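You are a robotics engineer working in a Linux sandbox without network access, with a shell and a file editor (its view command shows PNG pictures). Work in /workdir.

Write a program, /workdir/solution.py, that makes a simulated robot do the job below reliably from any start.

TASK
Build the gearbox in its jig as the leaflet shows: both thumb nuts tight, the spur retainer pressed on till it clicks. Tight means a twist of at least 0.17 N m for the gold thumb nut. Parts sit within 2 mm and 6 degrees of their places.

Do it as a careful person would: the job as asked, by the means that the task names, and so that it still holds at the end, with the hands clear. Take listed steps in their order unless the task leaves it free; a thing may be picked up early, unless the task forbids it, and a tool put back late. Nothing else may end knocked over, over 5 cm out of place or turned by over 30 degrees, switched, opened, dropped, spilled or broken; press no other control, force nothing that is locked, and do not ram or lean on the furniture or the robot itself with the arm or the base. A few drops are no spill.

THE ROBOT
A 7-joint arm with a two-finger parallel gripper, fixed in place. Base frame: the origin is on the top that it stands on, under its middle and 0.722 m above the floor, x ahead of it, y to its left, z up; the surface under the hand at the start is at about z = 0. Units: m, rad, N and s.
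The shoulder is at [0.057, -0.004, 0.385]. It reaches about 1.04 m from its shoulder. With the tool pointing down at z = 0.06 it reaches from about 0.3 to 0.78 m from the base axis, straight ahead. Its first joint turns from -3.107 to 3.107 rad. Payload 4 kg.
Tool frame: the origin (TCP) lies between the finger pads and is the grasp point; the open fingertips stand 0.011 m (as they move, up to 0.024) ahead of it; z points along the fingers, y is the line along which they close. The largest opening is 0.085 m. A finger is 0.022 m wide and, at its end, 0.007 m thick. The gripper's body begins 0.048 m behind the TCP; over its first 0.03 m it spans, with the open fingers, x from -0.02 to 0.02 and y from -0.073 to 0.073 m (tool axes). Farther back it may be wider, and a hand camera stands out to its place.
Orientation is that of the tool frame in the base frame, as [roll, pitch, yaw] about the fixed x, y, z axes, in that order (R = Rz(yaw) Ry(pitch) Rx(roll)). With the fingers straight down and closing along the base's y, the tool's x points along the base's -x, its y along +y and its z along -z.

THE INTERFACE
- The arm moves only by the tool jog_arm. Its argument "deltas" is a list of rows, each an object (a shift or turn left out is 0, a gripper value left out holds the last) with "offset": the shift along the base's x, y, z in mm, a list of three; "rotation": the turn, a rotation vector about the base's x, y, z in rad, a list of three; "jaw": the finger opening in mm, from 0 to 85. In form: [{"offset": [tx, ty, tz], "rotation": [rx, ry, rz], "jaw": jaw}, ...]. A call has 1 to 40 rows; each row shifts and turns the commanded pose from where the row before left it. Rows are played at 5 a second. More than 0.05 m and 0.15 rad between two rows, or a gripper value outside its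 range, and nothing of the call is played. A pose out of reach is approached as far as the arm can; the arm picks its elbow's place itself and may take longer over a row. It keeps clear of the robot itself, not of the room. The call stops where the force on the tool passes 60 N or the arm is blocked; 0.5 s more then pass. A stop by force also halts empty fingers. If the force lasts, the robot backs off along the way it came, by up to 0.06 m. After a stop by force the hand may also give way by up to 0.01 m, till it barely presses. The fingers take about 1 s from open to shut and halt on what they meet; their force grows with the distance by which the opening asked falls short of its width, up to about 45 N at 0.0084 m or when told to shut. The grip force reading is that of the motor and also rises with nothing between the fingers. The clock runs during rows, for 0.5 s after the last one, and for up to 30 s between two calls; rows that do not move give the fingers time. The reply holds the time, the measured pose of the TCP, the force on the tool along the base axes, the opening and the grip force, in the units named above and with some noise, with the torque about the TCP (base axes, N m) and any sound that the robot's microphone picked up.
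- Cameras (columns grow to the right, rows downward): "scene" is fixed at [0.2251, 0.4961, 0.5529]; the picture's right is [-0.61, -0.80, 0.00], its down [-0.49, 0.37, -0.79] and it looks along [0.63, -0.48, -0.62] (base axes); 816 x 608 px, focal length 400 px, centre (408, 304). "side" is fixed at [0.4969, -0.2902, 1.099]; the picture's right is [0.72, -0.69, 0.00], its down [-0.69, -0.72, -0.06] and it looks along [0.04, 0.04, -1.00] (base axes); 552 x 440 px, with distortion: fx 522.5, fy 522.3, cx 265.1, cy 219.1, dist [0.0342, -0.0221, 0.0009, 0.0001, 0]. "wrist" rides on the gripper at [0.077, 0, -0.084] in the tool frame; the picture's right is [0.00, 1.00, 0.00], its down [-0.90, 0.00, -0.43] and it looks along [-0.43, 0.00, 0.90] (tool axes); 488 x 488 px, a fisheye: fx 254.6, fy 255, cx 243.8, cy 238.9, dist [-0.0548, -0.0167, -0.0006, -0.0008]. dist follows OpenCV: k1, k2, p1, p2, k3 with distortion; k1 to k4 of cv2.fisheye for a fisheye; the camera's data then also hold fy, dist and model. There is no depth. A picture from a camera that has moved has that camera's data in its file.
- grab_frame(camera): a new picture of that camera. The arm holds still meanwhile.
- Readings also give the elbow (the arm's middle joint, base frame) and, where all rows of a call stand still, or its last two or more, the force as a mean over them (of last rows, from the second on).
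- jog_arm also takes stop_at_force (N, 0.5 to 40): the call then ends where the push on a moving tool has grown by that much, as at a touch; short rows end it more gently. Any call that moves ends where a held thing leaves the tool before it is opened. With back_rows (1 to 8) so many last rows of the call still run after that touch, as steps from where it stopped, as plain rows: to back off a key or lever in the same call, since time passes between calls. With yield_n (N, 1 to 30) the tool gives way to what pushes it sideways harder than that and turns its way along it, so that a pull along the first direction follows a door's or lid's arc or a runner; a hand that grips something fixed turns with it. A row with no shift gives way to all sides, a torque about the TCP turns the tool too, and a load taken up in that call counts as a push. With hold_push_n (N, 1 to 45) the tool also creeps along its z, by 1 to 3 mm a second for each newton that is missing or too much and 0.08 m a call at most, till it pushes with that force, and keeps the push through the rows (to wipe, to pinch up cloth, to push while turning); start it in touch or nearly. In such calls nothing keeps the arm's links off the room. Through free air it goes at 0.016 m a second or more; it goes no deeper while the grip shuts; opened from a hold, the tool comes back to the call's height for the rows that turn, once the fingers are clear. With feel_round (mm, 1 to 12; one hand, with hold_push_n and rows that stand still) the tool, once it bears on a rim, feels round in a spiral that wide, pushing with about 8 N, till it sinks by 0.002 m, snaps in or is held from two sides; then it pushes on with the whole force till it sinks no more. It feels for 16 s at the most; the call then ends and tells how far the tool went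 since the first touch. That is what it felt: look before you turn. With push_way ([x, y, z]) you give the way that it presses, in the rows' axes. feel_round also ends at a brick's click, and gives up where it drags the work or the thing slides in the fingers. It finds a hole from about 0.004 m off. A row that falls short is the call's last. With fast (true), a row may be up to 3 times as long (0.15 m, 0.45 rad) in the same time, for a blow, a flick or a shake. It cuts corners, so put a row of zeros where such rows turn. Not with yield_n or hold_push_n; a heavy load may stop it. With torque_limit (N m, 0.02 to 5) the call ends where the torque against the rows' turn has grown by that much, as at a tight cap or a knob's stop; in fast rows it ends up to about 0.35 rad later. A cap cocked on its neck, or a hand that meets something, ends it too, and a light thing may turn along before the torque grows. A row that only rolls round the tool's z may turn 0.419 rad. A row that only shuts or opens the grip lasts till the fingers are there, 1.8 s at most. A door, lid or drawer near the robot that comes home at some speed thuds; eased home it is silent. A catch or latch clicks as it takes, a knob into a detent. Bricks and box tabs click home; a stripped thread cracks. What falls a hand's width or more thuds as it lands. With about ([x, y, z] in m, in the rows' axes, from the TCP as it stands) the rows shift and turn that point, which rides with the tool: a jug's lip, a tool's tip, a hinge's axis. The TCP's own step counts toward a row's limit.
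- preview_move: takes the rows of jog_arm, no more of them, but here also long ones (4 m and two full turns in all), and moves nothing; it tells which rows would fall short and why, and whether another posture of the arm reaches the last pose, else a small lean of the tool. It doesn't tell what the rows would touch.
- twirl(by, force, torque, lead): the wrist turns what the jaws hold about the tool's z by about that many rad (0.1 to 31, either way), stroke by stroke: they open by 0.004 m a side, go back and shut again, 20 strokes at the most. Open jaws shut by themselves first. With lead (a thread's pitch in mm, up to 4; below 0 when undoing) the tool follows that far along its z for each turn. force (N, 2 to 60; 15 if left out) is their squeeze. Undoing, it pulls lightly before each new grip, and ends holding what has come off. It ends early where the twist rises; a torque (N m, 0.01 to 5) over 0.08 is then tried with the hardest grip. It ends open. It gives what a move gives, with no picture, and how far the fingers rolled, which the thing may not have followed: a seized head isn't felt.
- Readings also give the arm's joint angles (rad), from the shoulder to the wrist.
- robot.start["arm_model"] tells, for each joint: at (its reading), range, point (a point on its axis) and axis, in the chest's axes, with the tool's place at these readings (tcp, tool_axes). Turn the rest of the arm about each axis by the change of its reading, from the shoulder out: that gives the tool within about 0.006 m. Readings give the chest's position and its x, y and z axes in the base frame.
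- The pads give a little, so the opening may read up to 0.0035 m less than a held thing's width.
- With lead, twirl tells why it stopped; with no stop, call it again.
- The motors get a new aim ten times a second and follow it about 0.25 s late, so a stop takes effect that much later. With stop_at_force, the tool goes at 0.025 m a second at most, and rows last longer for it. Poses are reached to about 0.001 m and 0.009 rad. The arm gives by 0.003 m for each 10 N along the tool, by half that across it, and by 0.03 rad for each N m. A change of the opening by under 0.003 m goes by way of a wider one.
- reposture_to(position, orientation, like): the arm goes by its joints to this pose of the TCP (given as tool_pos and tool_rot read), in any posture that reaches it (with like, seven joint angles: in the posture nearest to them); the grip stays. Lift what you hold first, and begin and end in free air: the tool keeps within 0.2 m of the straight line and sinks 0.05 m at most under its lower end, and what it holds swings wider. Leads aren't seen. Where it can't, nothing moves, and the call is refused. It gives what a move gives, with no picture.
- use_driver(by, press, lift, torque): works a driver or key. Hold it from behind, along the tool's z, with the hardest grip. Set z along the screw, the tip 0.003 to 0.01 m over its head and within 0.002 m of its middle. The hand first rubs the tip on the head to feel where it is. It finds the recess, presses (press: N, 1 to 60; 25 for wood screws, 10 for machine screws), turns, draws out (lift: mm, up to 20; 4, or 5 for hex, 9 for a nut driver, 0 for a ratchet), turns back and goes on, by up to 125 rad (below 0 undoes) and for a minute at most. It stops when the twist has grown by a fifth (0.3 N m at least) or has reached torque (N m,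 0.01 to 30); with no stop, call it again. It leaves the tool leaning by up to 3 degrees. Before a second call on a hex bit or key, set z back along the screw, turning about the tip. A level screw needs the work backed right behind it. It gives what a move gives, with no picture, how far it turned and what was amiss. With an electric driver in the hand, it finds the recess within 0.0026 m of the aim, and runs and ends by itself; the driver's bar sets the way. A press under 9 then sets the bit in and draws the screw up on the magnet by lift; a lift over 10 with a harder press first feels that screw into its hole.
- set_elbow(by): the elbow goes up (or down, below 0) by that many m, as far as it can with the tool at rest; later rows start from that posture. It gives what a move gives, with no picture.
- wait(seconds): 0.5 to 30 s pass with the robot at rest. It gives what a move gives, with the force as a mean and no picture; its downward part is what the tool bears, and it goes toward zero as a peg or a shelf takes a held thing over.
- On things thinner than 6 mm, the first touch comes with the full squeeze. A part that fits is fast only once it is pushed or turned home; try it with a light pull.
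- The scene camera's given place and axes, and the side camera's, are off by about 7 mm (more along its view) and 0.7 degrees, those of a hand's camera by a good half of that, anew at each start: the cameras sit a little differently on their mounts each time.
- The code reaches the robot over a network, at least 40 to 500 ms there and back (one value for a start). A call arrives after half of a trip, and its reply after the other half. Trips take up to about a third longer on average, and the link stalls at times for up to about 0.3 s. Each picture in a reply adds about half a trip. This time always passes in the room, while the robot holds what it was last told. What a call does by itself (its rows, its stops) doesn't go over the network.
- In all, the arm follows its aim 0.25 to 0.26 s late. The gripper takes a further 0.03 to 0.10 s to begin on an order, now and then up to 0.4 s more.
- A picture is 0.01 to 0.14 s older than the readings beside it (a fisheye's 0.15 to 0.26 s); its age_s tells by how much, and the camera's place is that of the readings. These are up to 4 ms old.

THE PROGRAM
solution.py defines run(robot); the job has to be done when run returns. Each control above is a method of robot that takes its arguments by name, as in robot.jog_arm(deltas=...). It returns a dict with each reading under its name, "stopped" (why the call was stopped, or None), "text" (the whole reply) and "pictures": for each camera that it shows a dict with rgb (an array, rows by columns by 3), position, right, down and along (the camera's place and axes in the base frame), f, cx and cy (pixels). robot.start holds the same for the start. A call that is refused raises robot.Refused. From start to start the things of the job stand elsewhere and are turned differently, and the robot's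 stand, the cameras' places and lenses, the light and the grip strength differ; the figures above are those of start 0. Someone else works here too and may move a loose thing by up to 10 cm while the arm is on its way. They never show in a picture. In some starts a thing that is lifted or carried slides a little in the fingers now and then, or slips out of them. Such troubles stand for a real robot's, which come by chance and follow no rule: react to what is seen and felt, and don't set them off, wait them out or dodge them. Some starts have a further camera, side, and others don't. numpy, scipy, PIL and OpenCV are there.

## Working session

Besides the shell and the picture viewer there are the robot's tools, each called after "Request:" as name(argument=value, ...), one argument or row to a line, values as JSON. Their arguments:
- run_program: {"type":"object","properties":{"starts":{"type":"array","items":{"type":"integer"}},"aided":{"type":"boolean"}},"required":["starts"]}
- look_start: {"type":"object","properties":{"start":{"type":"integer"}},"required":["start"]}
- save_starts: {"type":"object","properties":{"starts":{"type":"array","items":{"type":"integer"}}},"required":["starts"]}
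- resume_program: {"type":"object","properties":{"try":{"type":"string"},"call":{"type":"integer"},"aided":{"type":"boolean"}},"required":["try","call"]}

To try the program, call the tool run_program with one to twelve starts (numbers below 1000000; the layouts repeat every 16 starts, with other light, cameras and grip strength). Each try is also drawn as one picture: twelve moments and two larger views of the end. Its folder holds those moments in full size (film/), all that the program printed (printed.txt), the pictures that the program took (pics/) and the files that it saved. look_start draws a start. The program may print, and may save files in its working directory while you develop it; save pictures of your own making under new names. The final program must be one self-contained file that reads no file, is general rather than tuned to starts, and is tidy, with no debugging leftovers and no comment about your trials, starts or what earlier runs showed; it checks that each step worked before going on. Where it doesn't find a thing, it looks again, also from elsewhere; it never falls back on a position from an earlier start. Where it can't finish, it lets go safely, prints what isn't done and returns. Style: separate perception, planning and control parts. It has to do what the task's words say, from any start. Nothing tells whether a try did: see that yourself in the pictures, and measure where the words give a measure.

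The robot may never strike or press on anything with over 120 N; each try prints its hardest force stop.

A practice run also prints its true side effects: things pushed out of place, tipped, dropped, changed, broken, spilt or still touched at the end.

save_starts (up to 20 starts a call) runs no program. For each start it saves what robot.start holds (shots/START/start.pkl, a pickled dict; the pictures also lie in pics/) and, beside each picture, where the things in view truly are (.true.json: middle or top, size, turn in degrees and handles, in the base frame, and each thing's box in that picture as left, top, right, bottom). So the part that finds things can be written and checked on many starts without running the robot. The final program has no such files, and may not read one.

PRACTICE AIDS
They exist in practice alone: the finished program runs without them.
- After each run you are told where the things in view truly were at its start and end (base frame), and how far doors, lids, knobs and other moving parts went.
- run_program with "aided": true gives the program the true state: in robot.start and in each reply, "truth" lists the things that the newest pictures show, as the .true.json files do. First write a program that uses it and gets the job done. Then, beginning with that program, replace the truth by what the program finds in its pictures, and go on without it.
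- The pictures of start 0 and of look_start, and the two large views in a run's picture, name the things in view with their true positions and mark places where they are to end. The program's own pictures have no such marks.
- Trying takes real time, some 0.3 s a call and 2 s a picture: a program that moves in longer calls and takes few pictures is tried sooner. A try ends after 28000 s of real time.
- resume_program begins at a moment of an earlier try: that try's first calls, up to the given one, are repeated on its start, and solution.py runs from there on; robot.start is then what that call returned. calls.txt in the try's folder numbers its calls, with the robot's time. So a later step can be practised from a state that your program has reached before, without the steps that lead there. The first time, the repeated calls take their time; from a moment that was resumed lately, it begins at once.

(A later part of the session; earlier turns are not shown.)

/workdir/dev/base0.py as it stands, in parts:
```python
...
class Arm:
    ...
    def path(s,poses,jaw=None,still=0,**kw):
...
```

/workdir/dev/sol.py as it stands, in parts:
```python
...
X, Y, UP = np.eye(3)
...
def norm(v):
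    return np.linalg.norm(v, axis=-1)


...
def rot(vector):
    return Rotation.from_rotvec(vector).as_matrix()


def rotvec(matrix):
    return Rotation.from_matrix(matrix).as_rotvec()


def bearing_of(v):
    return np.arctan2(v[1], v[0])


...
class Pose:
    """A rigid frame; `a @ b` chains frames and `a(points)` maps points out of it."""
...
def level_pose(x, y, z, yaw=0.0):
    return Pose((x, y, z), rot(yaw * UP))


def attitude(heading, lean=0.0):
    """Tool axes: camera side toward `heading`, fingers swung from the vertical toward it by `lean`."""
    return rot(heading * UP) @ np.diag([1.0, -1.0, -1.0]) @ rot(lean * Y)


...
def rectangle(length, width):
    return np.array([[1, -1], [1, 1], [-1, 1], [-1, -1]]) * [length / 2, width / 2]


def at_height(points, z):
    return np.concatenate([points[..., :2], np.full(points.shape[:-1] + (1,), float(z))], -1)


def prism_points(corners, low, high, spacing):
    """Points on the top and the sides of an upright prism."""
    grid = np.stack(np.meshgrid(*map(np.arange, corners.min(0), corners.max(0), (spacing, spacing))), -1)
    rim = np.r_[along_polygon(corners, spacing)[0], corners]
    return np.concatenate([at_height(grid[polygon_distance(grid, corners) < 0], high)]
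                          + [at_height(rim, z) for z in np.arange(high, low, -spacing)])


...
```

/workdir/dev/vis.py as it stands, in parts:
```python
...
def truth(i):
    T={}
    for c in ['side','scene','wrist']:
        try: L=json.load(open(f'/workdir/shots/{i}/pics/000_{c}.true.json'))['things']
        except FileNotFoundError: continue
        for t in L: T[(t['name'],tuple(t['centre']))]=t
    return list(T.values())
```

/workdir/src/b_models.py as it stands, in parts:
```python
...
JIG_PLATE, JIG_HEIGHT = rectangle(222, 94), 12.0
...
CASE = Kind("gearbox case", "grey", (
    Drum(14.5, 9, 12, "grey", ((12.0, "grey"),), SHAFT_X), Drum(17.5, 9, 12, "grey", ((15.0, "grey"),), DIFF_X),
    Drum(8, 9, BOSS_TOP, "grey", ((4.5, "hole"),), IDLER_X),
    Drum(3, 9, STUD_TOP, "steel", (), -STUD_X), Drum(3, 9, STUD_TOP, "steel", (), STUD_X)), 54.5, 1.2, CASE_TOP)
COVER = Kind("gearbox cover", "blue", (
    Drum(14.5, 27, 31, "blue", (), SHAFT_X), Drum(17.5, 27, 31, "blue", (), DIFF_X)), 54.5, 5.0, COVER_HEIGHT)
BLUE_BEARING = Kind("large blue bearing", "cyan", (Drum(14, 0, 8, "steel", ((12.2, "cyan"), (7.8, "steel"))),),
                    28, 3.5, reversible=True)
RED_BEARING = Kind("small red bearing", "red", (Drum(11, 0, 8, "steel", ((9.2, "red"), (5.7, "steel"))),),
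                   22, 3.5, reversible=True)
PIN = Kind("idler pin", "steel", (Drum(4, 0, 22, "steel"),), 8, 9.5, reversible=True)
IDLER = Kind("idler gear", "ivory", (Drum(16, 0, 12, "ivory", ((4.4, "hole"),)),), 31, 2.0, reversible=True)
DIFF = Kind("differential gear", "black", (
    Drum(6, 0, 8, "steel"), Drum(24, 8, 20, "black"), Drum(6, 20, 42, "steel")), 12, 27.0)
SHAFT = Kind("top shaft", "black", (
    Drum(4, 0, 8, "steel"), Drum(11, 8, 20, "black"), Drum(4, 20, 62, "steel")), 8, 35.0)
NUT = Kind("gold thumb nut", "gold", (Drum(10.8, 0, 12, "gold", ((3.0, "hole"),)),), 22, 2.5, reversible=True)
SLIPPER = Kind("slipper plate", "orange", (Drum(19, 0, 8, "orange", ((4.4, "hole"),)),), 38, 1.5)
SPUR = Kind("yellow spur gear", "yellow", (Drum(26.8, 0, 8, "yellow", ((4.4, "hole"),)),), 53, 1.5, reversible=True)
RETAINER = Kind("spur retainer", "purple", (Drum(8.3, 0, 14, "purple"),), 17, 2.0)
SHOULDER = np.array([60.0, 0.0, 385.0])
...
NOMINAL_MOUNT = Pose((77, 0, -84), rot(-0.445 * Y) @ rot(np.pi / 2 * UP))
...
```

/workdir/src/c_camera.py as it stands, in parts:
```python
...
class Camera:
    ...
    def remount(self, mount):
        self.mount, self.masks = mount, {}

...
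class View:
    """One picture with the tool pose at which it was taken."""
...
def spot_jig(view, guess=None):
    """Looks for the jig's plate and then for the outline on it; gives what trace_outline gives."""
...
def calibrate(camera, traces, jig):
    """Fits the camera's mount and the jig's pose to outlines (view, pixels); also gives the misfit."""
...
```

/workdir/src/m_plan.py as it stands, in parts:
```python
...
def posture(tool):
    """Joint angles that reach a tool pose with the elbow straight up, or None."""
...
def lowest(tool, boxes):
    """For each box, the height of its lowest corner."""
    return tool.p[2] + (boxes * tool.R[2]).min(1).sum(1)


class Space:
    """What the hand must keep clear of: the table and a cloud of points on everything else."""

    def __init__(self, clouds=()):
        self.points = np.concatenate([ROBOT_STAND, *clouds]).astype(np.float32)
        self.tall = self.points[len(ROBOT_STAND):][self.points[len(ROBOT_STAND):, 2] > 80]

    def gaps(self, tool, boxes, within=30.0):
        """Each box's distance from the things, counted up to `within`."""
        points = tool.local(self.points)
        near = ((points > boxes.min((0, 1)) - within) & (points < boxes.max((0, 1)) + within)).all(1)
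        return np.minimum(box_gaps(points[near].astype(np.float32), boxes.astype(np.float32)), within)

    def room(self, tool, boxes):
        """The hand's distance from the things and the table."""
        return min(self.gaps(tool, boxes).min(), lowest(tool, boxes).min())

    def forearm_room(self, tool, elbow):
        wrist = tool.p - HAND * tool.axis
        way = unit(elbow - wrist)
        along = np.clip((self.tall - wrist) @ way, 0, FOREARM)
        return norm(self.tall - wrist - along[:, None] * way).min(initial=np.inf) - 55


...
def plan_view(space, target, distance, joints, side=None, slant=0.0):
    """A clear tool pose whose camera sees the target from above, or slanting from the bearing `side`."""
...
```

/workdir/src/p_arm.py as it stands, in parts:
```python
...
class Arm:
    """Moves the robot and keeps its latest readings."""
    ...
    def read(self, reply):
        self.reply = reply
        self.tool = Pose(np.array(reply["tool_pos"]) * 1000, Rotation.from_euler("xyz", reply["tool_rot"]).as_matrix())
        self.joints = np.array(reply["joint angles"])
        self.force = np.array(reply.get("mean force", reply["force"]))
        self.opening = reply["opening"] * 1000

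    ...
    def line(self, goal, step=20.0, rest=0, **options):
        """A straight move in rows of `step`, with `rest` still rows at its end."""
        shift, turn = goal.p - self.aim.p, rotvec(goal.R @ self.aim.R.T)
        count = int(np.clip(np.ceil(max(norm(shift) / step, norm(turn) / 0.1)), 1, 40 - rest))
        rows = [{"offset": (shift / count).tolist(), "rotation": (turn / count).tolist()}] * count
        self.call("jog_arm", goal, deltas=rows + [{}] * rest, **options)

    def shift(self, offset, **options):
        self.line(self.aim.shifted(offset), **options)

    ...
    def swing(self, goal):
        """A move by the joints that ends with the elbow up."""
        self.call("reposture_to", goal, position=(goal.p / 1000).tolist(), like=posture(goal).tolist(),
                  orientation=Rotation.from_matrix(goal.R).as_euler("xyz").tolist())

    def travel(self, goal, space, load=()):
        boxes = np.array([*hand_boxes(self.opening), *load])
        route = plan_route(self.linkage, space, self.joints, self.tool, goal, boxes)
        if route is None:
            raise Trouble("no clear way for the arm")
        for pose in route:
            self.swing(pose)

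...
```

```bash
cd /workdir && cat src/p_arm.py dev/build.sh dev/base1.py dev/exp_full.py; cat dev/vis.py
```

```text
# ======================================================================================
# Control: the arm
# ======================================================================================


class Trouble(Exception):
    """A step did not work out."""


class Dropped(Trouble):
    """The part is no longer between the fingers."""


class Arm:
    """Moves the robot and keeps its latest readings."""

    def __init__(self, robot):
        self.robot = robot
        self.linkage = Linkage(robot.start)
        self.camera = Camera(robot.start["pictures"]["wrist"])
        self.read(robot.start)
        self.aim = self.tool

    def read(self, reply):
        self.reply = reply
        self.tool = Pose(np.array(reply["tool_pos"]) * 1000, Rotation.from_euler("xyz", reply["tool_rot"]).as_matrix())
        self.joints = np.array(reply["joint angles"])
        self.force = np.array(reply.get("mean force", reply["force"]))
        self.opening = reply["opening"] * 1000

    def call(self, control, aim=None, **arguments):
        """Runs a control of the robot that is meant to leave the commanded pose at `aim`."""
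        try:
            self.read(getattr(self.robot, control)(**arguments))
        except self.robot.Refused as refusal:
            raise Trouble(f"{control} was refused: {refusal}") from None
        cut_short = self.reply["stopped"] or "out of reach" in self.reply["text"]
        self.aim = self.tool if aim is None or cut_short else aim

    def line(self, goal, step=20.0, rest=0, **options):
        """A straight move in rows of `step`, with `rest` still rows at its end."""
        shift, turn = goal.p - self.aim.p, rotvec(goal.R @ self.aim.R.T)
        count = int(np.clip(np.ceil(max(norm(shift) / step, norm(turn) / 0.1)), 1, 40 - rest))
        rows = [{"offset": (shift / count).tolist(), "rotation": (turn / count).tolist()}] * count
        self.call("jog_arm", goal, deltas=rows + [{}] * rest, **options)

    def shift(self, offset, **options):
        self.line(self.aim.shifted(offset), **options)

    def jaw(self, opening):
        self.call("jog_arm", self.aim, deltas=[{"jaw": float(np.clip(opening, 0, OPEN))}, {}])

    def swing(self, goal):
        """A move by the joints that ends with the elbow up."""
        self.call("reposture_to", goal, position=(goal.p / 1000).tolist(), like=posture(goal).tolist(),
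                  orientation=Rotation.from_matrix(goal.R).as_euler("xyz").tolist())

    def travel(self, goal, space, load=()):
        boxes = np.array([*hand_boxes(self.opening), *load])
        route = plan_route(self.linkage, space, self.joints, self.tool, goal, boxes)
        if route is None:
            raise Trouble("no clear way for the arm")
        for pose in route:
            self.swing(pose)

    def look(self):
        rgb = self.robot.grab_frame(camera="wrist")["pictures"]["wrist"]["rgb"]
        return View(self.camera, np.ascontiguousarray(rgb), self.tool, self.opening)


#!/bin/bash
# usage: build.sh [extra files appended]
cd /workdir; cat src/[a-y]_*.py > dev/sol.py; cat dev/sol.py "$@" > solution.py; python3 -c "import ast;ast.parse(open('solution.py').read())"
import numpy as np, pickle
from scipy.spatial.transform import Rotation
np.set_printoptions(precision=3,suppress=True,linewidth=200)
UP=np.array([0,0,1.])
def wrap(a): return (a+np.pi)%(2*np.pi)-np.pi
def rot(v): return Rotation.from_rotvec(v).as_matrix()
def rotvec(R): return Rotation.from_matrix(R).as_rotvec()
def attitude(heading,lean=0.): return rot([0,0,heading])@np.diag([1.,-1,-1])@rot([0,lean,0])
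class Kin:
    def __init__(s,start):
        m=start['arm_model']; o=np.array(start['chest position'])*1000
        s.at=np.array(m['at']); s.lim=np.array(m['range']); s.pt=np.array(m['point'])*1000+o; s.ax=np.array(m['axis']); s.tcp=np.array(m['tcp'])*1000+o; s.R=np.array(m['tool_axes']).T
    def fk(s,q):
        R=np.eye(3); t=np.zeros(3); P=[];A=[]
        for r,p,a in zip(rot(s.ax*(q-s.at)[:,None]),s.pt,s.ax):
            P.append(R@p+t); A.append(R@a); t=t+R@(p-r@p); R=R@r
        return R@s.tcp+t,R@s.R,np.array(P),np.array(A)
    def ik(s,p,R):
        w=p-310*R[:,2]-[60,0,385]; az=np.arctan2(w[1],w[0]); d=np.linalg.norm(w); a,b=421,314.5
        c=(d*d-a*a-b*b)/(2*a*b)
        if abs(c)>1: return None
        q4=np.arccos(c); q2=np.arccos(w[2]/d)-np.arctan2(b*np.sin(q4),a+b*c)
        M=(rot([0,0,az])@rot([0,q2+q4,0])).T@R
        q5=np.arctan(M[1,2]/(M[0,2]+1e-12)); M2=rot([0,0,-q5])@M; q6=np.arctan2(M2[0,2],M2[2,2]); M3=rot([0,-q6,0])@M2
        return np.array([az,q2,0,q4,-q5,q6,-wrap(np.arctan2(M3[1,0],M3[0,0])-np.pi)])
class Arm:
    def __init__(s,robot):
        s.r=robot; s.log=[]; s.kin=Kin(robot.start); s.take(robot.start); s.sync()
    def sync(s): s.p,s.R=s.mp,s.mR
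    def take(s,r):
        s.last=r
        s.mp=np.array(r['tool_pos'])*1000; s.mR=Rotation.from_euler('xyz',r['tool_rot']).as_matrix(); s.q=np.array(r['joint angles'])
        s.F=np.array(r.get('mean force',r['force']))
        std=('t:','tool_','force:','torque:','opening','grip_f','joint','elbow','chest','mean force')
        s.extra=[l for l in r['text'].split('\n') if not l.startswith(std) and 'changed by as much' not in l]
        if s.extra: print('  >>',r['t'],s.extra)
        return r
    def show(s,tag='',ref=0):
        r=s.last
        print(tag,'t',r['t'],'p',np.round(s.mp-ref,1),'e',np.round(s.mp-s.p,1),np.round(rotvec(s.mR@s.R.T)*1000),'F',s.F.round(1),'T',r['torque'],'open %.1f'%(r['opening']*1000),r['grip_force'])
    def line(s,p=None,R=None,step=30,rstep=.12,jaw=None,still=0,**kw):
        p=s.p if p is None else np.array(p,float); R=s.R if R is None else R
        w=rotvec(R@s.R.T); d=p-s.p
        n=int(max(1,np.ceil(np.linalg.norm(d)/step),np.ceil(np.linalg.norm(w)/rstep))); n=min(n,40-still)
        rows=[{'offset':(d/n).tolist(),'rotation':(w/n).tolist()} for _ in range(n)]+[{}]*still
        if jaw is not None: rows[0]['jaw']=jaw
        s.take(s.r.jog_arm(deltas=rows,**kw)); s.p,s.R=p,R
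        if s.last['stopped'] or np.linalg.norm(s.mp-p)>20: s.sync()
        return s.last
    def travel(s,p,R):
        p=np.array(p,float); q=s.kin.ik(p,R)
        s.take(s.r.reposture_to(position=(p/1000).tolist(),orientation=Rotation.from_matrix(R).as_euler('xyz').tolist(),like=q.tolist())); s.p,s.R=p,R
        if abs(q-s.q).max()>.1: print('posture',q,s.q)
    def exact(s,p,R,tol=.15,n=4):
        for i in range(n):
            e=np.array(p)-s.mp; w=rotvec(R@s.mR.T)
            if abs(e).max()<=tol and abs(w).max()<.003: break
            s.line(s.p+e,rot(w)@s.R,still=1)
        return i
    def jaw(s,mm,still=1): return s.take(s.r.jog_arm(deltas=[{'jaw':mm}]+[{}]*still))
    def wait(s,t=.5): return s.take(s.r.wait(seconds=t))
    def shot(s,tag,cam='wrist'):
        r=s.r.grab_frame(camera=cam); pic=dict(r['pictures'][cam]); pic.update(tag=tag,p=s.mp/1000,R=s.mR,q=s.q,truth=r.get('truth'),opening=s.last['opening'])
        s.log.append(pic); return pic
    def save(s): pickle.dump(s.log,open('shots.pkl','wb'))
import numpy as np, pickle
from scipy.spatial.transform import Rotation
np.set_printoptions(precision=3,suppress=True,linewidth=200)
UP=np.array([0,0,1.])
def wrap(a): return (a+np.pi)%(2*np.pi)-np.pi
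def rot(v): return Rotation.from_rotvec(v).as_matrix()
def rotvec(R): return Rotation.from_matrix(R).as_rotvec()
def attitude(heading,lean=0.): return rot([0,0,heading])@np.diag([1.,-1,-1])@rot([0,lean,0])
class Kin:
    def __init__(s,start):
        m=start['arm_model']; o=np.array(start['chest position'])*1000
        s.at=np.array(m['at']); s.lim=np.array(m['range']); s.pt=np.array(m['point'])*1000+o; s.ax=np.array(m['axis']); s.tcp=np.array(m['tcp'])*1000+o; s.R=np.array(m['tool_axes']).T
    def fk(s,q):
        R=np.eye(3); t=np.zeros(3); P=[];A=[]
        for r,p,a in zip(rot(s.ax*(q-s.at)[:,None]),s.pt,s.ax):
            P.append(R@p+t); A.append(R@a); t=t+R@(p-r@p); R=R@r
        return R@s.tcp+t,R@s.R,np.array(P),np.array(A)
    def ik(s,p,R):
        w=p-310*R[:,2]-[60,0,385]; az=np.arctan2(w[1],w[0]); d=np.linalg.norm(w); a,b=421,314.5
        c=(d*d-a*a-b*b)/(2*a*b)
        if abs(c)>1: return None
        q4=np.arccos(c); q2=np.arccos(w[2]/d)-np.arctan2(b*np.sin(q4),a+b*c)
        M=(rot([0,0,az])@rot([0,q2+q4,0])).T@R
        q5=np.arctan(M[1,2]/(M[0,2]+1e-12)); M2=rot([0,0,-q5])@M; q6=np.arctan2(M2[0,2],M2[2,2]); M3=rot([0,-q6,0])@M2
        return np.array([az,q2,0,q4,-q5,q6,-wrap(np.arctan2(M3[1,0],M3[0,0])-np.pi)])
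class Arm:
    def __init__(s,robot):
        s.r=robot; s.log=[]; s.kin=Kin(robot.start); s.take(robot.start); s.sync()
    def sync(s): s.p,s.R=s.mp,s.mR
    def take(s,r):
        s.last=r
        s.mp=np.array(r['tool_pos'])*1000; s.mR=Rotation.from_euler('xyz',r['tool_rot']).as_matrix(); s.q=np.array(r['joint angles'])
        s.F=np.array(r.get('mean force',r['force']))
        std=('t:','tool_','force:','torque:','opening','grip_f','joint','elbow','chest','mean force')
        s.extra=[l for l in r['text'].split('\n') if not l.startswith(std) and 'changed by as much' not in l]
        if s.extra: print('  >>',r['t'],s.extra)
        return r
    def show(s,tag='',ref=0):
        r=s.last
        print(tag,'t',r['t'],'p',np.round(s.mp-ref,1),'e',np.round(s.mp-s.p,1),np.round(rotvec(s.mR@s.R.T)*1000),'F',s.F.round(1),'T',r['torque'],'open %.1f'%(r['opening']*1000),r['grip_force'])
    def line(s,p=None,R=None,step=30,rstep=.12,jaw=None,still=0,**kw):
        p=s.p if p is None else np.array(p,float); R=s.R if R is None else R
        w=rotvec(R@s.R.T); d=p-s.p
        n=int(max(1,np.ceil(np.linalg.norm(d)/step),np.ceil(np.linalg.norm(w)/rstep))); n=min(n,40-still)
        rows=[{'offset':(d/n).tolist(),'rotation':(w/n).tolist()} for _ in range(n)]+[{}]*still
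        if jaw is not None: rows[0]['jaw']=jaw
        s.take(s.r.jog_arm(deltas=rows,**kw)); s.p,s.R=p,R
        if s.last['stopped'] or np.linalg.norm(s.mp-p)>20: s.sync()
        return s.last
    def travel(s,p,R):
        p=np.array(p,float); q=s.kin.ik(p,R)
        s.take(s.r.reposture_to(position=(p/1000).tolist(),orientation=Rotation.from_matrix(R).as_euler('xyz').tolist(),like=q.tolist())); s.p,s.R=p,R
        if abs(q-s.q).max()>.1: print('posture',q,s.q)
    def exact(s,p,R,tol=.15,n=4):
        for i in range(n):
            e=np.array(p)-s.mp; w=rotvec(R@s.mR.T)
            if abs(e).max()<=tol and abs(w).max()<.003: break
            s.line(s.p+e,rot(w)@s.R,still=1)
        return i
    def jaw(s,mm,still=1): return s.take(s.r.jog_arm(deltas=[{'jaw':mm}]+[{}]*still))
    def wait(s,t=.5): return s.take(s.r.wait(seconds=t))
    def shot(s,tag,cam='wrist'):
        r=s.r.grab_frame(camera=cam); pic=dict(r['pictures'][cam]); pic.update(tag=tag,p=s.mp/1000,R=s.mR,q=s.q,truth=r.get('truth'),opening=s.last['opening'])
        s.log.append(pic); return pic
    def save(s): pickle.dump(s.log,open('shots.pkl','wb'))
def reach(w): return np.interp(w,[0,10,20,30,40,50,60,70,85],[24,24.4,24.2,23.5,22.4,20.8,18.9,16.2,10.9])
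J=np.array([440.9,195.3,12])
def tr(a,name,near):
    L=[t for t in a.r.grab_frame(camera='side')['truth'] if name in t['name']]
    if not L: return None
    t=min(L,key=lambda t:np.linalg.norm(np.array(t['centre'][:2])*1000-near[:2]))
    return (np.array(t['centre'])*1000-J).round(1),t['yaw'],t['tilt'],np.array(t['foot_top_z'])*1000-12
def step(a,name,xy,w,tip,x,z,entry,hd=0,lean=0,hd2=0):
    print('=====',name)
    R=attitude(hd,lean); c=np.r_[xy,0]
    a.travel(c+[0,0,100]-attitude(hd)[:,0]*(40+lean*100),R); a.jaw(min(85,w+12)); a.shot('pre '+name)
    g=c+UP*tip-R[:,2]*reach(w)+R[:,0]*(9 if lean else 0)+UP*2*np.sin(lean)
    a.line(g+UP*45); a.line(g,still=1); a.exact(g,R,.5,2); a.jaw(max(0,w-9),2); a.show('grip',g)
    off=a.mR.T@(c-a.mp); a.shot('grip '+name)
    a.line(g+UP*80,still=1); a.shot('lift '+name)
    R2=attitude(hd2,lean); t=J+[x,0,z]-R2@off
    a.travel(t+UP*(entry+25),R2); a.line(t+UP*(entry+3),still=1); a.exact(t+UP*(entry+3),R2,.4,3); a.show('above',t); a.shot('above '+name)
    a.line(a.p-UP*(entry+6),step=2,stop_at_force=5); a.show('touch',t)
    if a.mp[2]-t[2]>1.5 and 'nut' not in name and 'ret' not in name:
        a.take(a.r.jog_arm(deltas=[{}]*10,hold_push_n=12,feel_round=3,push_way=[0,0,-1])); a.sync(); a.show('felt',t)
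        if a.mp[2]-t[2]>1:
            a.line(a.p-UP*(a.mp[2]-t[2]+4),step=2,stop_at_force=8); a.show('touch',t)
    if 'nut' in name:
        for k in range(3):
            r=a.take(a.r.twirl(by=20,force=20,torque=.25,lead=2)); a.sync(); a.show('twirl',t); print(tr(a,name,t))
            if 'twist' in ' '.join(a.extra): break
    if 'ret' in name:
        for k in range(12):
            a.line(a.p-UP*1.5,still=2); a.show('press',t)
            if a.F[2]>35 or a.extra: break
        a.line(a.mp)
    a.jaw(w+8); a.line(a.p+UP*50); a.travel(J+[x,0,z+70]-attitude(hd2)[:,0]*40,attitude(hd2)); a.jaw(85); a.shot('post '+name); print(tr(a,name,t))
    a.line(a.p+UP*30)
def run(robot):
    a=Arm(robot)
    try:
        a.travel([400,200,300],attitude(-1))
        step(a,'case',[361+6,323],55,.8,6,0,8)
        for hd in (-1.57,-1):
            R=attitude(hd,-.5); a.travel(J+[0,0,40]-R[:,2]*50,R); a.shot('side')
        a.line(a.p+UP*30)
        step(a,'blue',[272,218],28,4.4,33,9,4)
        step(a,'red',[406,45],22,4.4,-34,9,4)
        step(a,'pin',[486,248],8,11,-7,9,8)
        step(a,'idler gear',[463,58],31,3,-7,17,14)
        step(a,'shaft',[753,124],8,35,-34,9,8)
        step(a,'diff',[675,33],12,27,33,9,8)
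        R=attitude(-1.57,-.5); a.travel(J+[0,0,60]-R[:,2]*50,R); a.shot('side')
        a.line(a.p+UP*30)
        step(a,'cover',[159-8*.875,318+8*.485],55,8,8,9,62,hd=np.radians(151))
        step(a,'nut',[503,296],22,3,77,36,15,hd=-1.57)
        step(a,'nut',[624,225],22,3,-77,36,15)
        step(a,'blue',[239,94],28,3,33,36,15,hd=.5,lean=-.4,hd2=.5)
        step(a,'red',[336,-27],22,4.4,-34,36,35)
        step(a,'slipper',[773,407],38,1,-34,44,27,hd=.3,lean=.45)
        step(a,'yellow',[691,200],53,1.5,-34,52,19)
        step(a,'retainer',[398,97],17,2,-34,60,11)
        R=attitude(-1.57,-.5); a.travel(J+[0,0,70]-R[:,2]*50,R); a.shot('side')
    finally: a.save()
import numpy as np, cv2, pickle, json, sys
sys.path.insert(0,'/workdir/dev')
from mont import mont
np.set_printoptions(precision=4,suppress=True,linewidth=200)
def proj(pic,P):
    d=np.asarray(P,float)-pic['position']
    x,y,z=d@pic['right'],d@pic['down'],d@pic['along']
    r=np.hypot(x,y)+1e-12
    if pic.get('model')=='fisheye':
        t=np.arctan2(r,z); k=pic['dist']; t2=t*t
        s=t*(1+t2*(k[0]+t2*(k[1]+t2*(k[2]+t2*k[3]))))/r
    else:
        s=1/z
        if 'dist' in pic:
            r2=(r/z)**2; k=pic['dist']; s=s*(1+k[0]*r2+k[1]*r2*r2)
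    return np.stack([pic['cx']+pic['f']*x*s,pic['cy']+pic.get('fy',pic['f'])*y*s],-1)
def plane(pic,c,u,v,w,h,res):
    a,b=np.meshgrid(np.arange(-w/2,w/2,res),np.arange(-h/2,h/2,res))
    uv=proj(pic,np.asarray(c)+a[...,None]*np.asarray(u)+b[...,None]*np.asarray(v)).astype(np.float32)
    return cv2.remap(pic['rgb'],uv[...,0],uv[...,1],cv2.INTER_CUBIC)
def crop(pic,P,half,scale):
    u,v=proj(pic,P); im=cv2.getRectSubPix(np.ascontiguousarray(pic['rgb']),(2*half+1,2*half+1),(float(round(u)),float(round(v))))
    return cv2.resize(im,None,fx=scale,fy=scale,interpolation=cv2.INTER_CUBIC)
def truth(i):
    T={}
    for c in ['side','scene','wrist']:
        try: L=json.load(open(f'/workdir/shots/{i}/pics/000_{c}.true.json'))['things']
        except FileNotFoundError: continue
        for t in L: T[(t['name'],tuple(t['centre']))]=t
    return list(T.values())
```

View /workdir/start0/pics/000_scene.png

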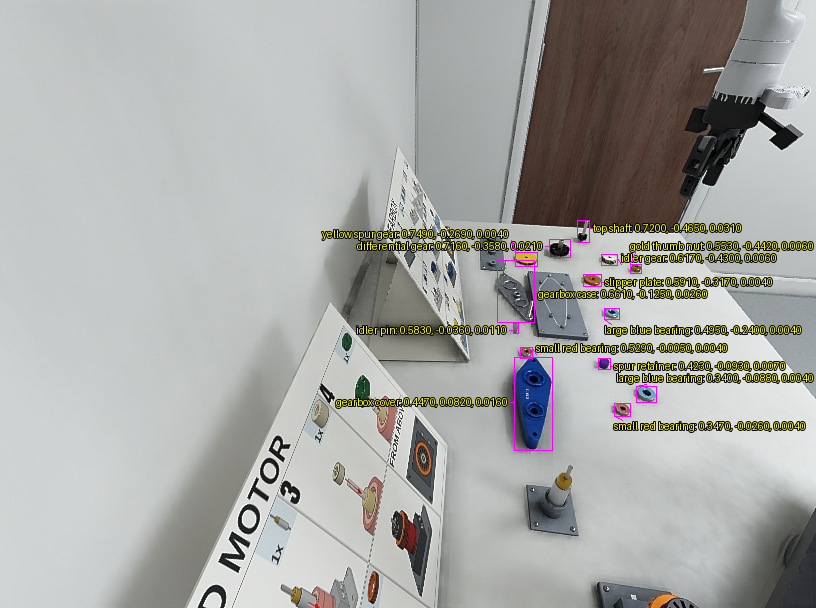

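```bash
cd /workdir && cat dev/mont.py; cat tmp/t1.py; python3 -c "
import sys; sys.path.insert(0,'dev')
from vis import *
for t in truth(8): print(t)
"; ls runs/009_start8; tail -50 runs/009_start8/printed.txt
```

```text
import sys
from PIL import Image
def mont(files,out,cols=4,scale=1,crop=None):
    ims=[Image.open(f).convert('RGB') if isinstance(f,str) else Image.fromarray(f) for f in files]
    if crop: ims=[i.crop(crop) for i in ims]
    if scale!=1: ims=[i.resize((int(i.size[0]*scale),int(i.size[1]*scale)),Image.BICUBIC) for i in ims]
    w=max(i.size[0] for i in ims);h=max(i.size[1] for i in ims)
    M=Image.new('RGB',(w*cols,h*((len(ims)+cols-1)//cols)))
    for k,im in enumerate(ims): M.paste(im,((k%cols)*w,(k//cols)*h))
    M.save(out)
if __name__=='__main__':
    mont(sys.argv[4:],sys.argv[1],int(sys.argv[2]),float(sys.argv[3]))
import sys,time; sys.path.insert(0,'dev')
from sol import *
import pickle
from vis import truth
np.set_printoptions(precision=2,suppress=True,linewidth=200)
s=pickle.load(open('shots/0/start.pkl','rb')); K=Linkage(s); rng=np.random.default_rng(0); e=[]
for _ in range(300):
    T=Pose([rng.uniform(200,800),rng.uniform(-400,400),rng.uniform(30,300)],attitude(rng.uniform(-3,3),rng.uniform(-1,1))); q=posture(T)
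    if q is not None: t,_=K.place(q); e.append((norm(t.p-T.p),norm(rotvec(t.R@T.R.T))))
print(np.max(e,0),len(e))
J={}
for i in range(32):
    s=pickle.load(open(f'shots/{i}/start.pkl','rb')); cam=Camera(s['pictures']['wrist'])
    v=View(cam,s['pictures']['wrist']['rgb'],Pose(np.array(s['tool_pos'])*1000,Rotation.from_euler('xyz',s['tool_rot']).as_matrix()),85)
    t=time.time(); sc,px,j=spot_jig(v); print(i,'%.2f'%sc,len(px),j.p.round(),round(np.degrees(j.yaw)),'%.1f'%(time.time()-t),end=' | ' if i%2==0 else '\n')
    if sc>.55: J[i%16]=j
A={}
for i,j in J.items():
    for t in truth(i)+truth(i+16): A.setdefault(t['name'],[]).append(np.r_[j.local(np.array(t['centre'])*1000)[:2],np.degrees(wrap(np.radians(t['yaw'])-j.yaw))])
for k,v in A.items(): print(k,np.min(v,0).round(),np.max(v,0).round())
{'name': 'gearbox case', 'centre': [0.361, 0.323, 0.026], 'size': [0.172, 0.059, 0.051], 'yaw': 0.0, 'tilt': 0, 'foot_top_z': [0.0, 0.051], 'box': [135, 209, 172, 296]}
{'name': 'small red bearing', 'centre': [0.406, 0.045, 0.004], 'size': [0.022, 0.022, 0.008], 'yaw': 154.0, 'tilt': 0, 'foot_top_z': [0.0, 0.008], 'box': [51, 264, 59, 275]}
{'name': 'large blue bearing', 'centre': [0.239, 0.094, 0.004], 'size': [0.028, 0.028, 0.008], 'yaw': 164.0, 'tilt': 0, 'foot_top_z': [0.0, 0.008], 'box': [44, 191, 56, 207]}
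{'name': 'small red bearing', 'centre': [0.336, -0.027, 0.004], 'size': [0.022, 0.022, 0.008], 'yaw': -112.0, 'tilt': 0, 'foot_top_z': [0.0, 0.008], 'box': [27, 238, 33, 247]}
{'name': 'large blue bearing', 'centre': [0.272, 0.218, 0.004], 'size': [0.028, 0.028, 0.008], 'yaw': -109.0, 'tilt': 0, 'foot_top_z': [0.0, 0.008], 'box': [88, 202, 102, 220]}
{'name': 'idler pin', 'centre': [0.486, 0.248, 0.011], 'size': [0.008, 0.008, 0.022], 'yaw': -78.0, 'tilt': 0, 'foot_top_z': [0.0, 0.022]}
{'name': 'top shaft', 'centre': [0.753, 0.124, 0.031], 'size': [0.021, 0.021, 0.062], 'yaw': 57.0, 'tilt': 0, 'foot_top_z': [0.0, 0.062]}
{'name': 'differential gear', 'centre': [0.675, 0.033, 0.021], 'size': [0.047, 0.047, 0.042], 'yaw': -62.0, 'tilt': 0, 'foot_top_z': [0.0, 0.042]}
{'name': 'idler gear', 'centre': [0.463, 0.058, 0.006], 'size': [0.031, 0.031, 0.012], 'yaw': -72.0, 'tilt': 0, 'foot_top_z': [0.0, 0.012], 'box': [59, 282, 72, 298]}
{'name': 'gearbox cover', 'centre': [0.159, 0.318, 0.016], 'size': [0.172, 0.059, 0.031], 'yaw': 151.0, 'tilt': 0, 'foot_top_z': [0.0, 0.031], 'box': [110, 87, 169, 193]}
{'name': 'slipper plate', 'centre': [0.773, 0.407, 0.004], 'size': [0.038, 0.038, 0.008], 'yaw': 6.0, 'tilt': 0, 'foot_top_z': [0.0, 0.008]}
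{'name': 'yellow spur gear', 'centre': [0.691, 0.2, 0.004], 'size': [0.053, 0.053, 0.008], 'yaw': -38.0, 'tilt': 0, 'foot_top_z': [0.0, 0.008], 'box': [140, 360, 149, 368]}
{'name': 'gold thumb nut', 'centre': [0.503, 0.296, 0.006], 'size': [0.022, 0.022, 0.012], 'yaw': -171.0, 'tilt': 0, 'foot_top_z': [0.0, 0.012]}
{'name': 'gold thumb nut', 'centre': [0.624, 0.225, 0.006], 'size': [0.022, 0.022, 0.012], 'yaw': 72.0, 'tilt': 0, 'foot_top_z': [0.0, 0.012]}
{'name': 'spur retainer', 'centre': [0.398, 0.097, 0.007], 'size': [0.017, 0.017, 0.014], 'yaw': -73.0, 'tilt': 0, 'foot_top_z': [0.0, 0.014], 'box': [64, 263, 72, 274]}
{'name': 'gearbox leaflet', 'centre': [0.478, 0.483, 0.133], 'size': [0.42, 0.193, 0.265], 'yaw': -2.0, 'tilt': 0, 'foot_top_z': [0.0, 0.265], 'box': [186, 202, 334, 398]}
calls.txt
film
film.png
pics
printed.txt
shots.pkl
solution.py
(array([-76.9,  -0.3,  42. ]), 50.0, 0, array([36., 48.]))
===== blue
grip t 720.0 p [1.7 0.  6. ] e [ 1.1 -0.1 13.4] [-7. 14.  3.] F [ 1.  -1.2 39.1] T [-0.01, 0.38, 0.2] open 22.7 17.7
  >> 721.4 ['stopped in row 3: the held thing left the tool; the commanded pose is now the measured one']
above t 729.2 p [ 0.7 -0.5 18.3] e [-0.3 -0.3  0. ] [ 5.  4. -1.] F [0.2 0.8 0. ] T [-0.01, -0.02, -0.03] open 18.9 0.1
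touch t 731.7 p [0.9 0.  8.4] e [0. 0. 0.] [0. 0. 0.] F [0.5 0.8 0.8] T [0.01, 0.01, -0.02] open 18.9 0.0
  >> 749.0 ['the tool went since the first touch: [-0.0005, -0.0002, -0.004]']
felt t 749.0 p [ 0.4 -0.3  4.2] e [0. 0. 0.] [0. 0. 0.] F [-0.3  2.   8.1] T [-0.14, -0.01, 0.01] open 18.9 0.1
touch t 750.4 p [-0.9  0.6  4.6] e [0. 0. 0.] [0. 0. 0.] F [0.3 3.2 0.7] T [-0.07, 0.11, -0.02] open 18.2 0.1
(array([27.1,  5.7, 13. ]), -132.0, 0, array([ 9., 17.]))
===== red
posture [-0.114  0.634  0.     2.545  0.    -0.037  0.114] [-0.553  0.74  -0.597  2.529 -1.489 -0.389  1.574]
  >> 772.2 ['stopped in row 3: the held thing left the tool; the commanded pose is now the measured one']
grip t 772.2 p [ 1.8 -0.1  3.6] e [ 1.5 -0.2  3. ] [2. 3. 3.] F [-0.  -0.3  4.5] T [0.03, 0.02, 0.0] open 12.5 0.0
above t 786.4 p [ 0.3 -1.2 37.6] e [ 0.2 -1.2 -0. ] [5. 4. 5.] F [0.  0.3 0.2] T [0.03, 0.02, 0.0] open 12.5 0.0
touch t 791.5 p [ 0.2  0.2 -4.3] e [ 0.1  0.2 -0.9] [5. 4. 5.] F [ 0.6  0.3 -1.1] T [-0.01, -0.01, 0.0] open 12.5 0.1
(array([-35.9,  28.7,  13. ]), 127.0, 0, array([ 9., 17.]))
===== slipper
grip t 809.8 p [-0.   0.8  0. ] e [ 0.5  1.  -0.9] [ 1.  1. -0.] F [0.  0.1 0. ] T [-0.03, 0.0, -0.03] open 37.0 33.4
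above t 822.0 p [ 0.2  0.1 30.3] e [ 0.2 -0.1  0. ] [-4.  3. -2.] F [-0.1  0.6 -0.1] T [-0.02, 0.0, -0.02] open 37.0 33.3
touch t 824.6 p [ 0.5  0.7 19.5] e [0. 0. 0.] [0. 0. 0.] F [ 0.4 -0.7  0.4] T [-0.01, 0.02, 0.0] open 37.0 34.0
  >> 841.9 ['the tool went since the first touch: [-0.0013, 0.0005, -0.0004]']
felt t 841.9 p [-0.7  1.8 18.7] e [0. 0. 0.] [0. 0. 0.] F [ 0.1 -1.   7.7] T [0.26, -0.01, -0.06] open 37.0 33.3
touch t 843.4 p [-1.1  2.3 19. ] e [0. 0. 0.] [0. 0. 0.] F [ 0.5 -1.6  2.4] T [0.08, 0.01, 0.0] open 37.0 32.9
(array([-72.9, -62.3,  -1. ]), -56.0, 158, array([-15.,  12.]))
===== yellow
grip t 863.7 p [-1.   0.3 -0.6] e [-0.3  0.5 -0.4] [-2. -2.  0.] F [-0.1  0.   0.1] T [-0.01, -0.04, -0.01] open 52.6 42.2
above t 873.7 p [-0.4 -0.5 22.3] e [ 0.9 -0.2  0.7] [-1.  1.  0.] F [ 0.5  0.1 -0.8] T [-0.01, -0.01, -0.06] open 52.6 42.2
touch t 875.5 p [-1.1 -0.6 18.7] e [0. 0. 0.] [0. 0. 0.] F [-0.2  0.1  1.1] T [0.02, 0.0, 0.0] open 52.6 42.0
  >> 892.8 ['the tool went since the first touch: [0.0, -0.002, 0.0]']
felt t 892.8 p [-0.9 -1.8 18.2] e [0. 0. 0.] [0. 0. 0.] F [0.  0.  7.8] T [0.24, -0.03, 0.02] open 52.6 42.1
touch t 894.2 p [-0.6 -1.5 18.1] e [0. 0. 0.] [0. 0. 0.] F [0.4 0.6 1. ] T [0.03, -0.01, -0.02] open 52.6 41.6
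(array([-30.9,  -3.3,  26. ]), -33.0, 70, array([-3., 55.]))
===== retainer
grip t 910.7 p [ 0.  -0.1  0.3] e [ 0.5  0.2 -0.4] [ 1. -4.  3.] F [-0.1 -0.2  0.1] T [-0.01, 0.01, 0.01] open 16.4 33.8
above t 918.5 p [-0.9  0.5 14. ] e [0.3 0.3 0. ] [-2. -2.  1.] F [ 0.6  0.1 -0.1] T [0.03, 0.02, 0.01] open 16.4 34.3
touch t 921.2 p [-1.2  0.1 -3.3] e [-0.  -0.1 -0.3] [-2. -2.  1.] F [ 0.1 -0.5  0.4] T [0.0, 0.0, 0.01] open 16.4 33.8
press t 922.4 p [-1.3  0.2 -4.2] e [-0.1 -0.   0.3] [-1. -2.  3.] F [ 0.1  0.1 -0.1] T [0.0, -0.02, 0.0] open 16.4 34.4
press t 923.7 p [-1.3  0.2 -6.2] e [-0.1 -0.  -0.2] [-3. -2.  2.] F [-0.2 -0.  -0.3] T [0.03, -0.01, 0.01] open 16.4 33.5
press t 925.0 p [-1.1  0.3 -7.6] e [ 0.1  0.1 -0.1] [-3. -2.  2.] F [0.1 0.4 0. ] T [-0.02, -0.01, -0.01] open 16.4 33.7
press t 926.2 p [-1.   0.2 -9.6] e [ 0.2 -0.  -0.6] [-3. -2.  2.] F [-0.2  0.2 -0.6] T [0.0, 0.01, -0.01] open 16.4 33.9
press t 927.5 p [ -1.2   0.4 -10.7] e [-0.   0.2 -0.2] [-3. -2.  3.] F [0.  0.1 0.2] T [-0.02, 0.0, -0.02] open 16.4 34.2
press t 928.8 p [ -1.1   0.3 -12.7] e [ 0.1  0.1 -0.7] [-3. -2.  1.] F [ 0.2  0.  -0.3] T [0.0, -0.01, 0.0] open 16.4 34.0
press t 930.0 p [ -1.1   0.3 -13.6] e [ 0.1  0.1 -0.1] [-1. -2.  3.] F [ 0.3 -0.5 -0.1] T [0.01, 0.02, 0.01] open 16.4 34.0
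press t 931.3 p [ -1.2   0.3 -15.8] e [-0.   0.1 -0.8] [-2. -2.  1.] F [-0.1  0.2  0.1] T [0.01, 0.03, 0.03] open 16.4 33.4
press t 932.6 p [ -1.2   0.2 -16.8] e [-0.  -0.  -0.3] [-2. -2.  1.] F [ 0.3 -0.2 -0.3] T [0.01, 0.01, -0.01] open 16.4 34.1
press t 933.8 p [ -1.2   0.1 -19.1] e [-0.  -0.1 -1.1] [-3. -2.  1.] F [ 0.  -0.1 -0. ] T [0.0, 0.02, -0.02] open 16.4 34.0
press t 935.1 p [ -1.1   0.3 -19.7] e [ 0.1  0.1 -0.2] [-3. -2.  1.] F [ 0.2  0.3 -0.1] T [-0.03, 0.0, 0.03] open 16.4 33.4
press t 936.4 p [ -1.    0.3 -21. ] e [0.2 0.1 0. ] [-3. -2.  1.] F [ 0.2  0.2 -0.1] T [0.04, 0.04, 0.0] open 16.4 33.9
(array([-49.9,   4.7,   9. ]), -64.0, 90, array([-1., 18.]))
```

```bash
cd /workdir && python3 - <<'E'
import re
s=open('src/m_plan.py').read()
s=s.replace('''    """What the hand must keep clear of: the table and a cloud of points on everything else."""

    def __init__(self, clouds=()):
''','''    """What the hand must keep clear of: all below a floor, and a cloud of points on the things."""

    def __init__(self, clouds=(), floor=0.0):
        self.floor = floor
''')
s=s.replace('''        """The hand's distance from the things and the table."""
        return min(self.gaps(tool, boxes).min(), lowest(tool, boxes).min())''','''        """The hand's distance from the things and the floor."""
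        return min(self.gaps(tool, boxes).min(), lowest(tool, boxes).min() - self.floor)''')
open('src/m_plan.py','w').write(s)
E
cat > dev/collect.py <<'E'
import pickle, time
np.set_printoptions(precision=2,suppress=True,linewidth=200)
def truth_cloud(t):
    c=np.array(t['centre'])*1000; s=np.array(t['size'])*1000; P=level_pose(c[0],c[1],0,np.radians(t['yaw']))
    if 'leaflet' in t['name']:
        a,b=np.meshgrid(np.linspace(-1,1,40),np.linspace(-1,1,50))
        return P(np.c_[a.ravel()*s[0]/2,b.ravel()*s[1]/2,np.minimum(1,1.6*(1-abs(b.ravel())))*s[2]])
    return P(prism_points(rectangle(s[0],s[1]),0,t['foot_top_z'][1]*1000,8))
def run(robot):
    arm=Arm(robot); log=[]; T={}
    def note(L):
        for t in L or []:
            if 'centre' in t: T[(t['name'],tuple(np.round(t['centre'],2)))]=t
    note(robot.start.get('truth'))
    def look(tag):
        r=robot.grab_frame(camera='wrist'); note(r.get('truth'))
        v=View(arm.camera,np.ascontiguousarray(r['pictures']['wrist']['rgb']),arm.tool,arm.opening)
        log.append(dict(rgb=v.rgb,tag=tag,p=arm.tool.p,R=arm.tool.R,opening=arm.opening,truth=r.get('truth'),t=arm.reply['t'])); return v
    info=dict(pic={k:v for k,v in robot.start['pictures']['wrist'].items()})
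    w0=time.time()
    try:
        high=Space(floor=280)
        share,px,jig=spot_jig(look('first'))
        arm.line(Pose(at_height(arm.aim.p,330),arm.aim.R),step=30)
        az0=bearing_of(arm.tool.p-SHOULDER)
        for az in sorted(np.radians([-80,-48,-16,16,48,80]),key=lambda a:abs(a-az0)):
            if share>.55: break
            arm.swing(Pose(at_height(SHOULDER+rot(az*UP)@X*400,330),attitude(az,.2)))
            share,px,jig=spot_jig(look('sweep'))
        print('jig',share,jig.p,np.degrees(jig.yaw))
        out=bearing_of(jig.p-SHOULDER); traces=[]
        R=attitude(out); arm.swing(Pose(at_height(jig.p-55*R[:,0],320),R))
        for turn,h,side in ((-1.6,180,60),(-1.6,85,0),(0,85,-30),(0,180,-60),(1.6,85,30),(1.6,180,0)):
            R=attitude(out+turn); goal=Pose(jig.p+h*UP+R@[-55,side,0],R)
            if posture(goal) is None: print('skip',turn,h); continue
            arm.swing(goal); v=look('cal'); sh,px,j=spot_jig(v,jig); print('%.2f'%sh,end=' ')
            if sh>.4: traces.append((v,px))
        mount,jig,err=calibrate(arm.camera,traces,jig); arm.camera.remount(mount)
        print('cal',mount.p-NOMINAL_MOUNT.p,rotvec(NOMINAL_MOUNT.R.T@mount.R)*1000,jig.p,np.degrees(jig.yaw),err)
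        info.update(mount=(mount.p,mount.R),jig=(jig.p,jig.R))
        arm.line(Pose(at_height(arm.aim.p,320),arm.aim.R),step=30)
        for x,y in ((0,110),(270,110),(270,-130),(0,-130),(-270,-130),(-270,110)):
            goal=plan_view(high,jig([x,y,-12]),400,arm.joints)
            if goal is None: print('no view',x,y); continue
            arm.travel(goal,high); look('survey')
            arm.shift(arm.aim.R[:,1]*40,rest=1); look('pair')
        print('t',arm.reply['t'],'wall',time.time()-w0)
        space=Space([truth_cloud(t) for t in T.values()]+[jig(prism_points(JIG_PLATE,-12,8,8))])
        names=[k.name for k in (CASE,COVER,BLUE_BEARING,RED_BEARING,PIN,IDLER,DIFF,SHAFT,NUT,SLIPPER,SPUR,RETAINER)]
        todo=[t for t in T.values() if t['name'] in names]
        while todo:
            t=min(todo,key=lambda t:norm(np.array(t['centre'])*1000-arm.tool.p)); todo.remove(t); c=np.array(t['centre'])*1000
            goal=plan_view(space,c,190 if 'gearbox' in t['name'] else 150,arm.joints)
            if goal is None: print('no view',t['name']); continue
            try: arm.travel(goal,space)
            except Trouble as e: print(e,t['name']); continue
            v=look('near '+t['name']); log[-1]['thing']=t
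            if any(w in t['name'] for w in ('pin','shaft','diff')):
                goal=plan_view(space,c,150,arm.joints,bearing_of(SHOULDER-c)+.9,.6)
                try: arm.travel(goal,space); look('slant '+t['name']); log[-1]['thing']=t
                except Trouble as e: print(e,t['name'])
        print('t',arm.reply['t'],'wall',time.time()-w0)
    finally:
        info['truth']=list(T.values()); pickle.dump((info,log),open('shots.pkl','wb'))
E
dev/build.sh dev/collect.py
```

```text
(no output)
```

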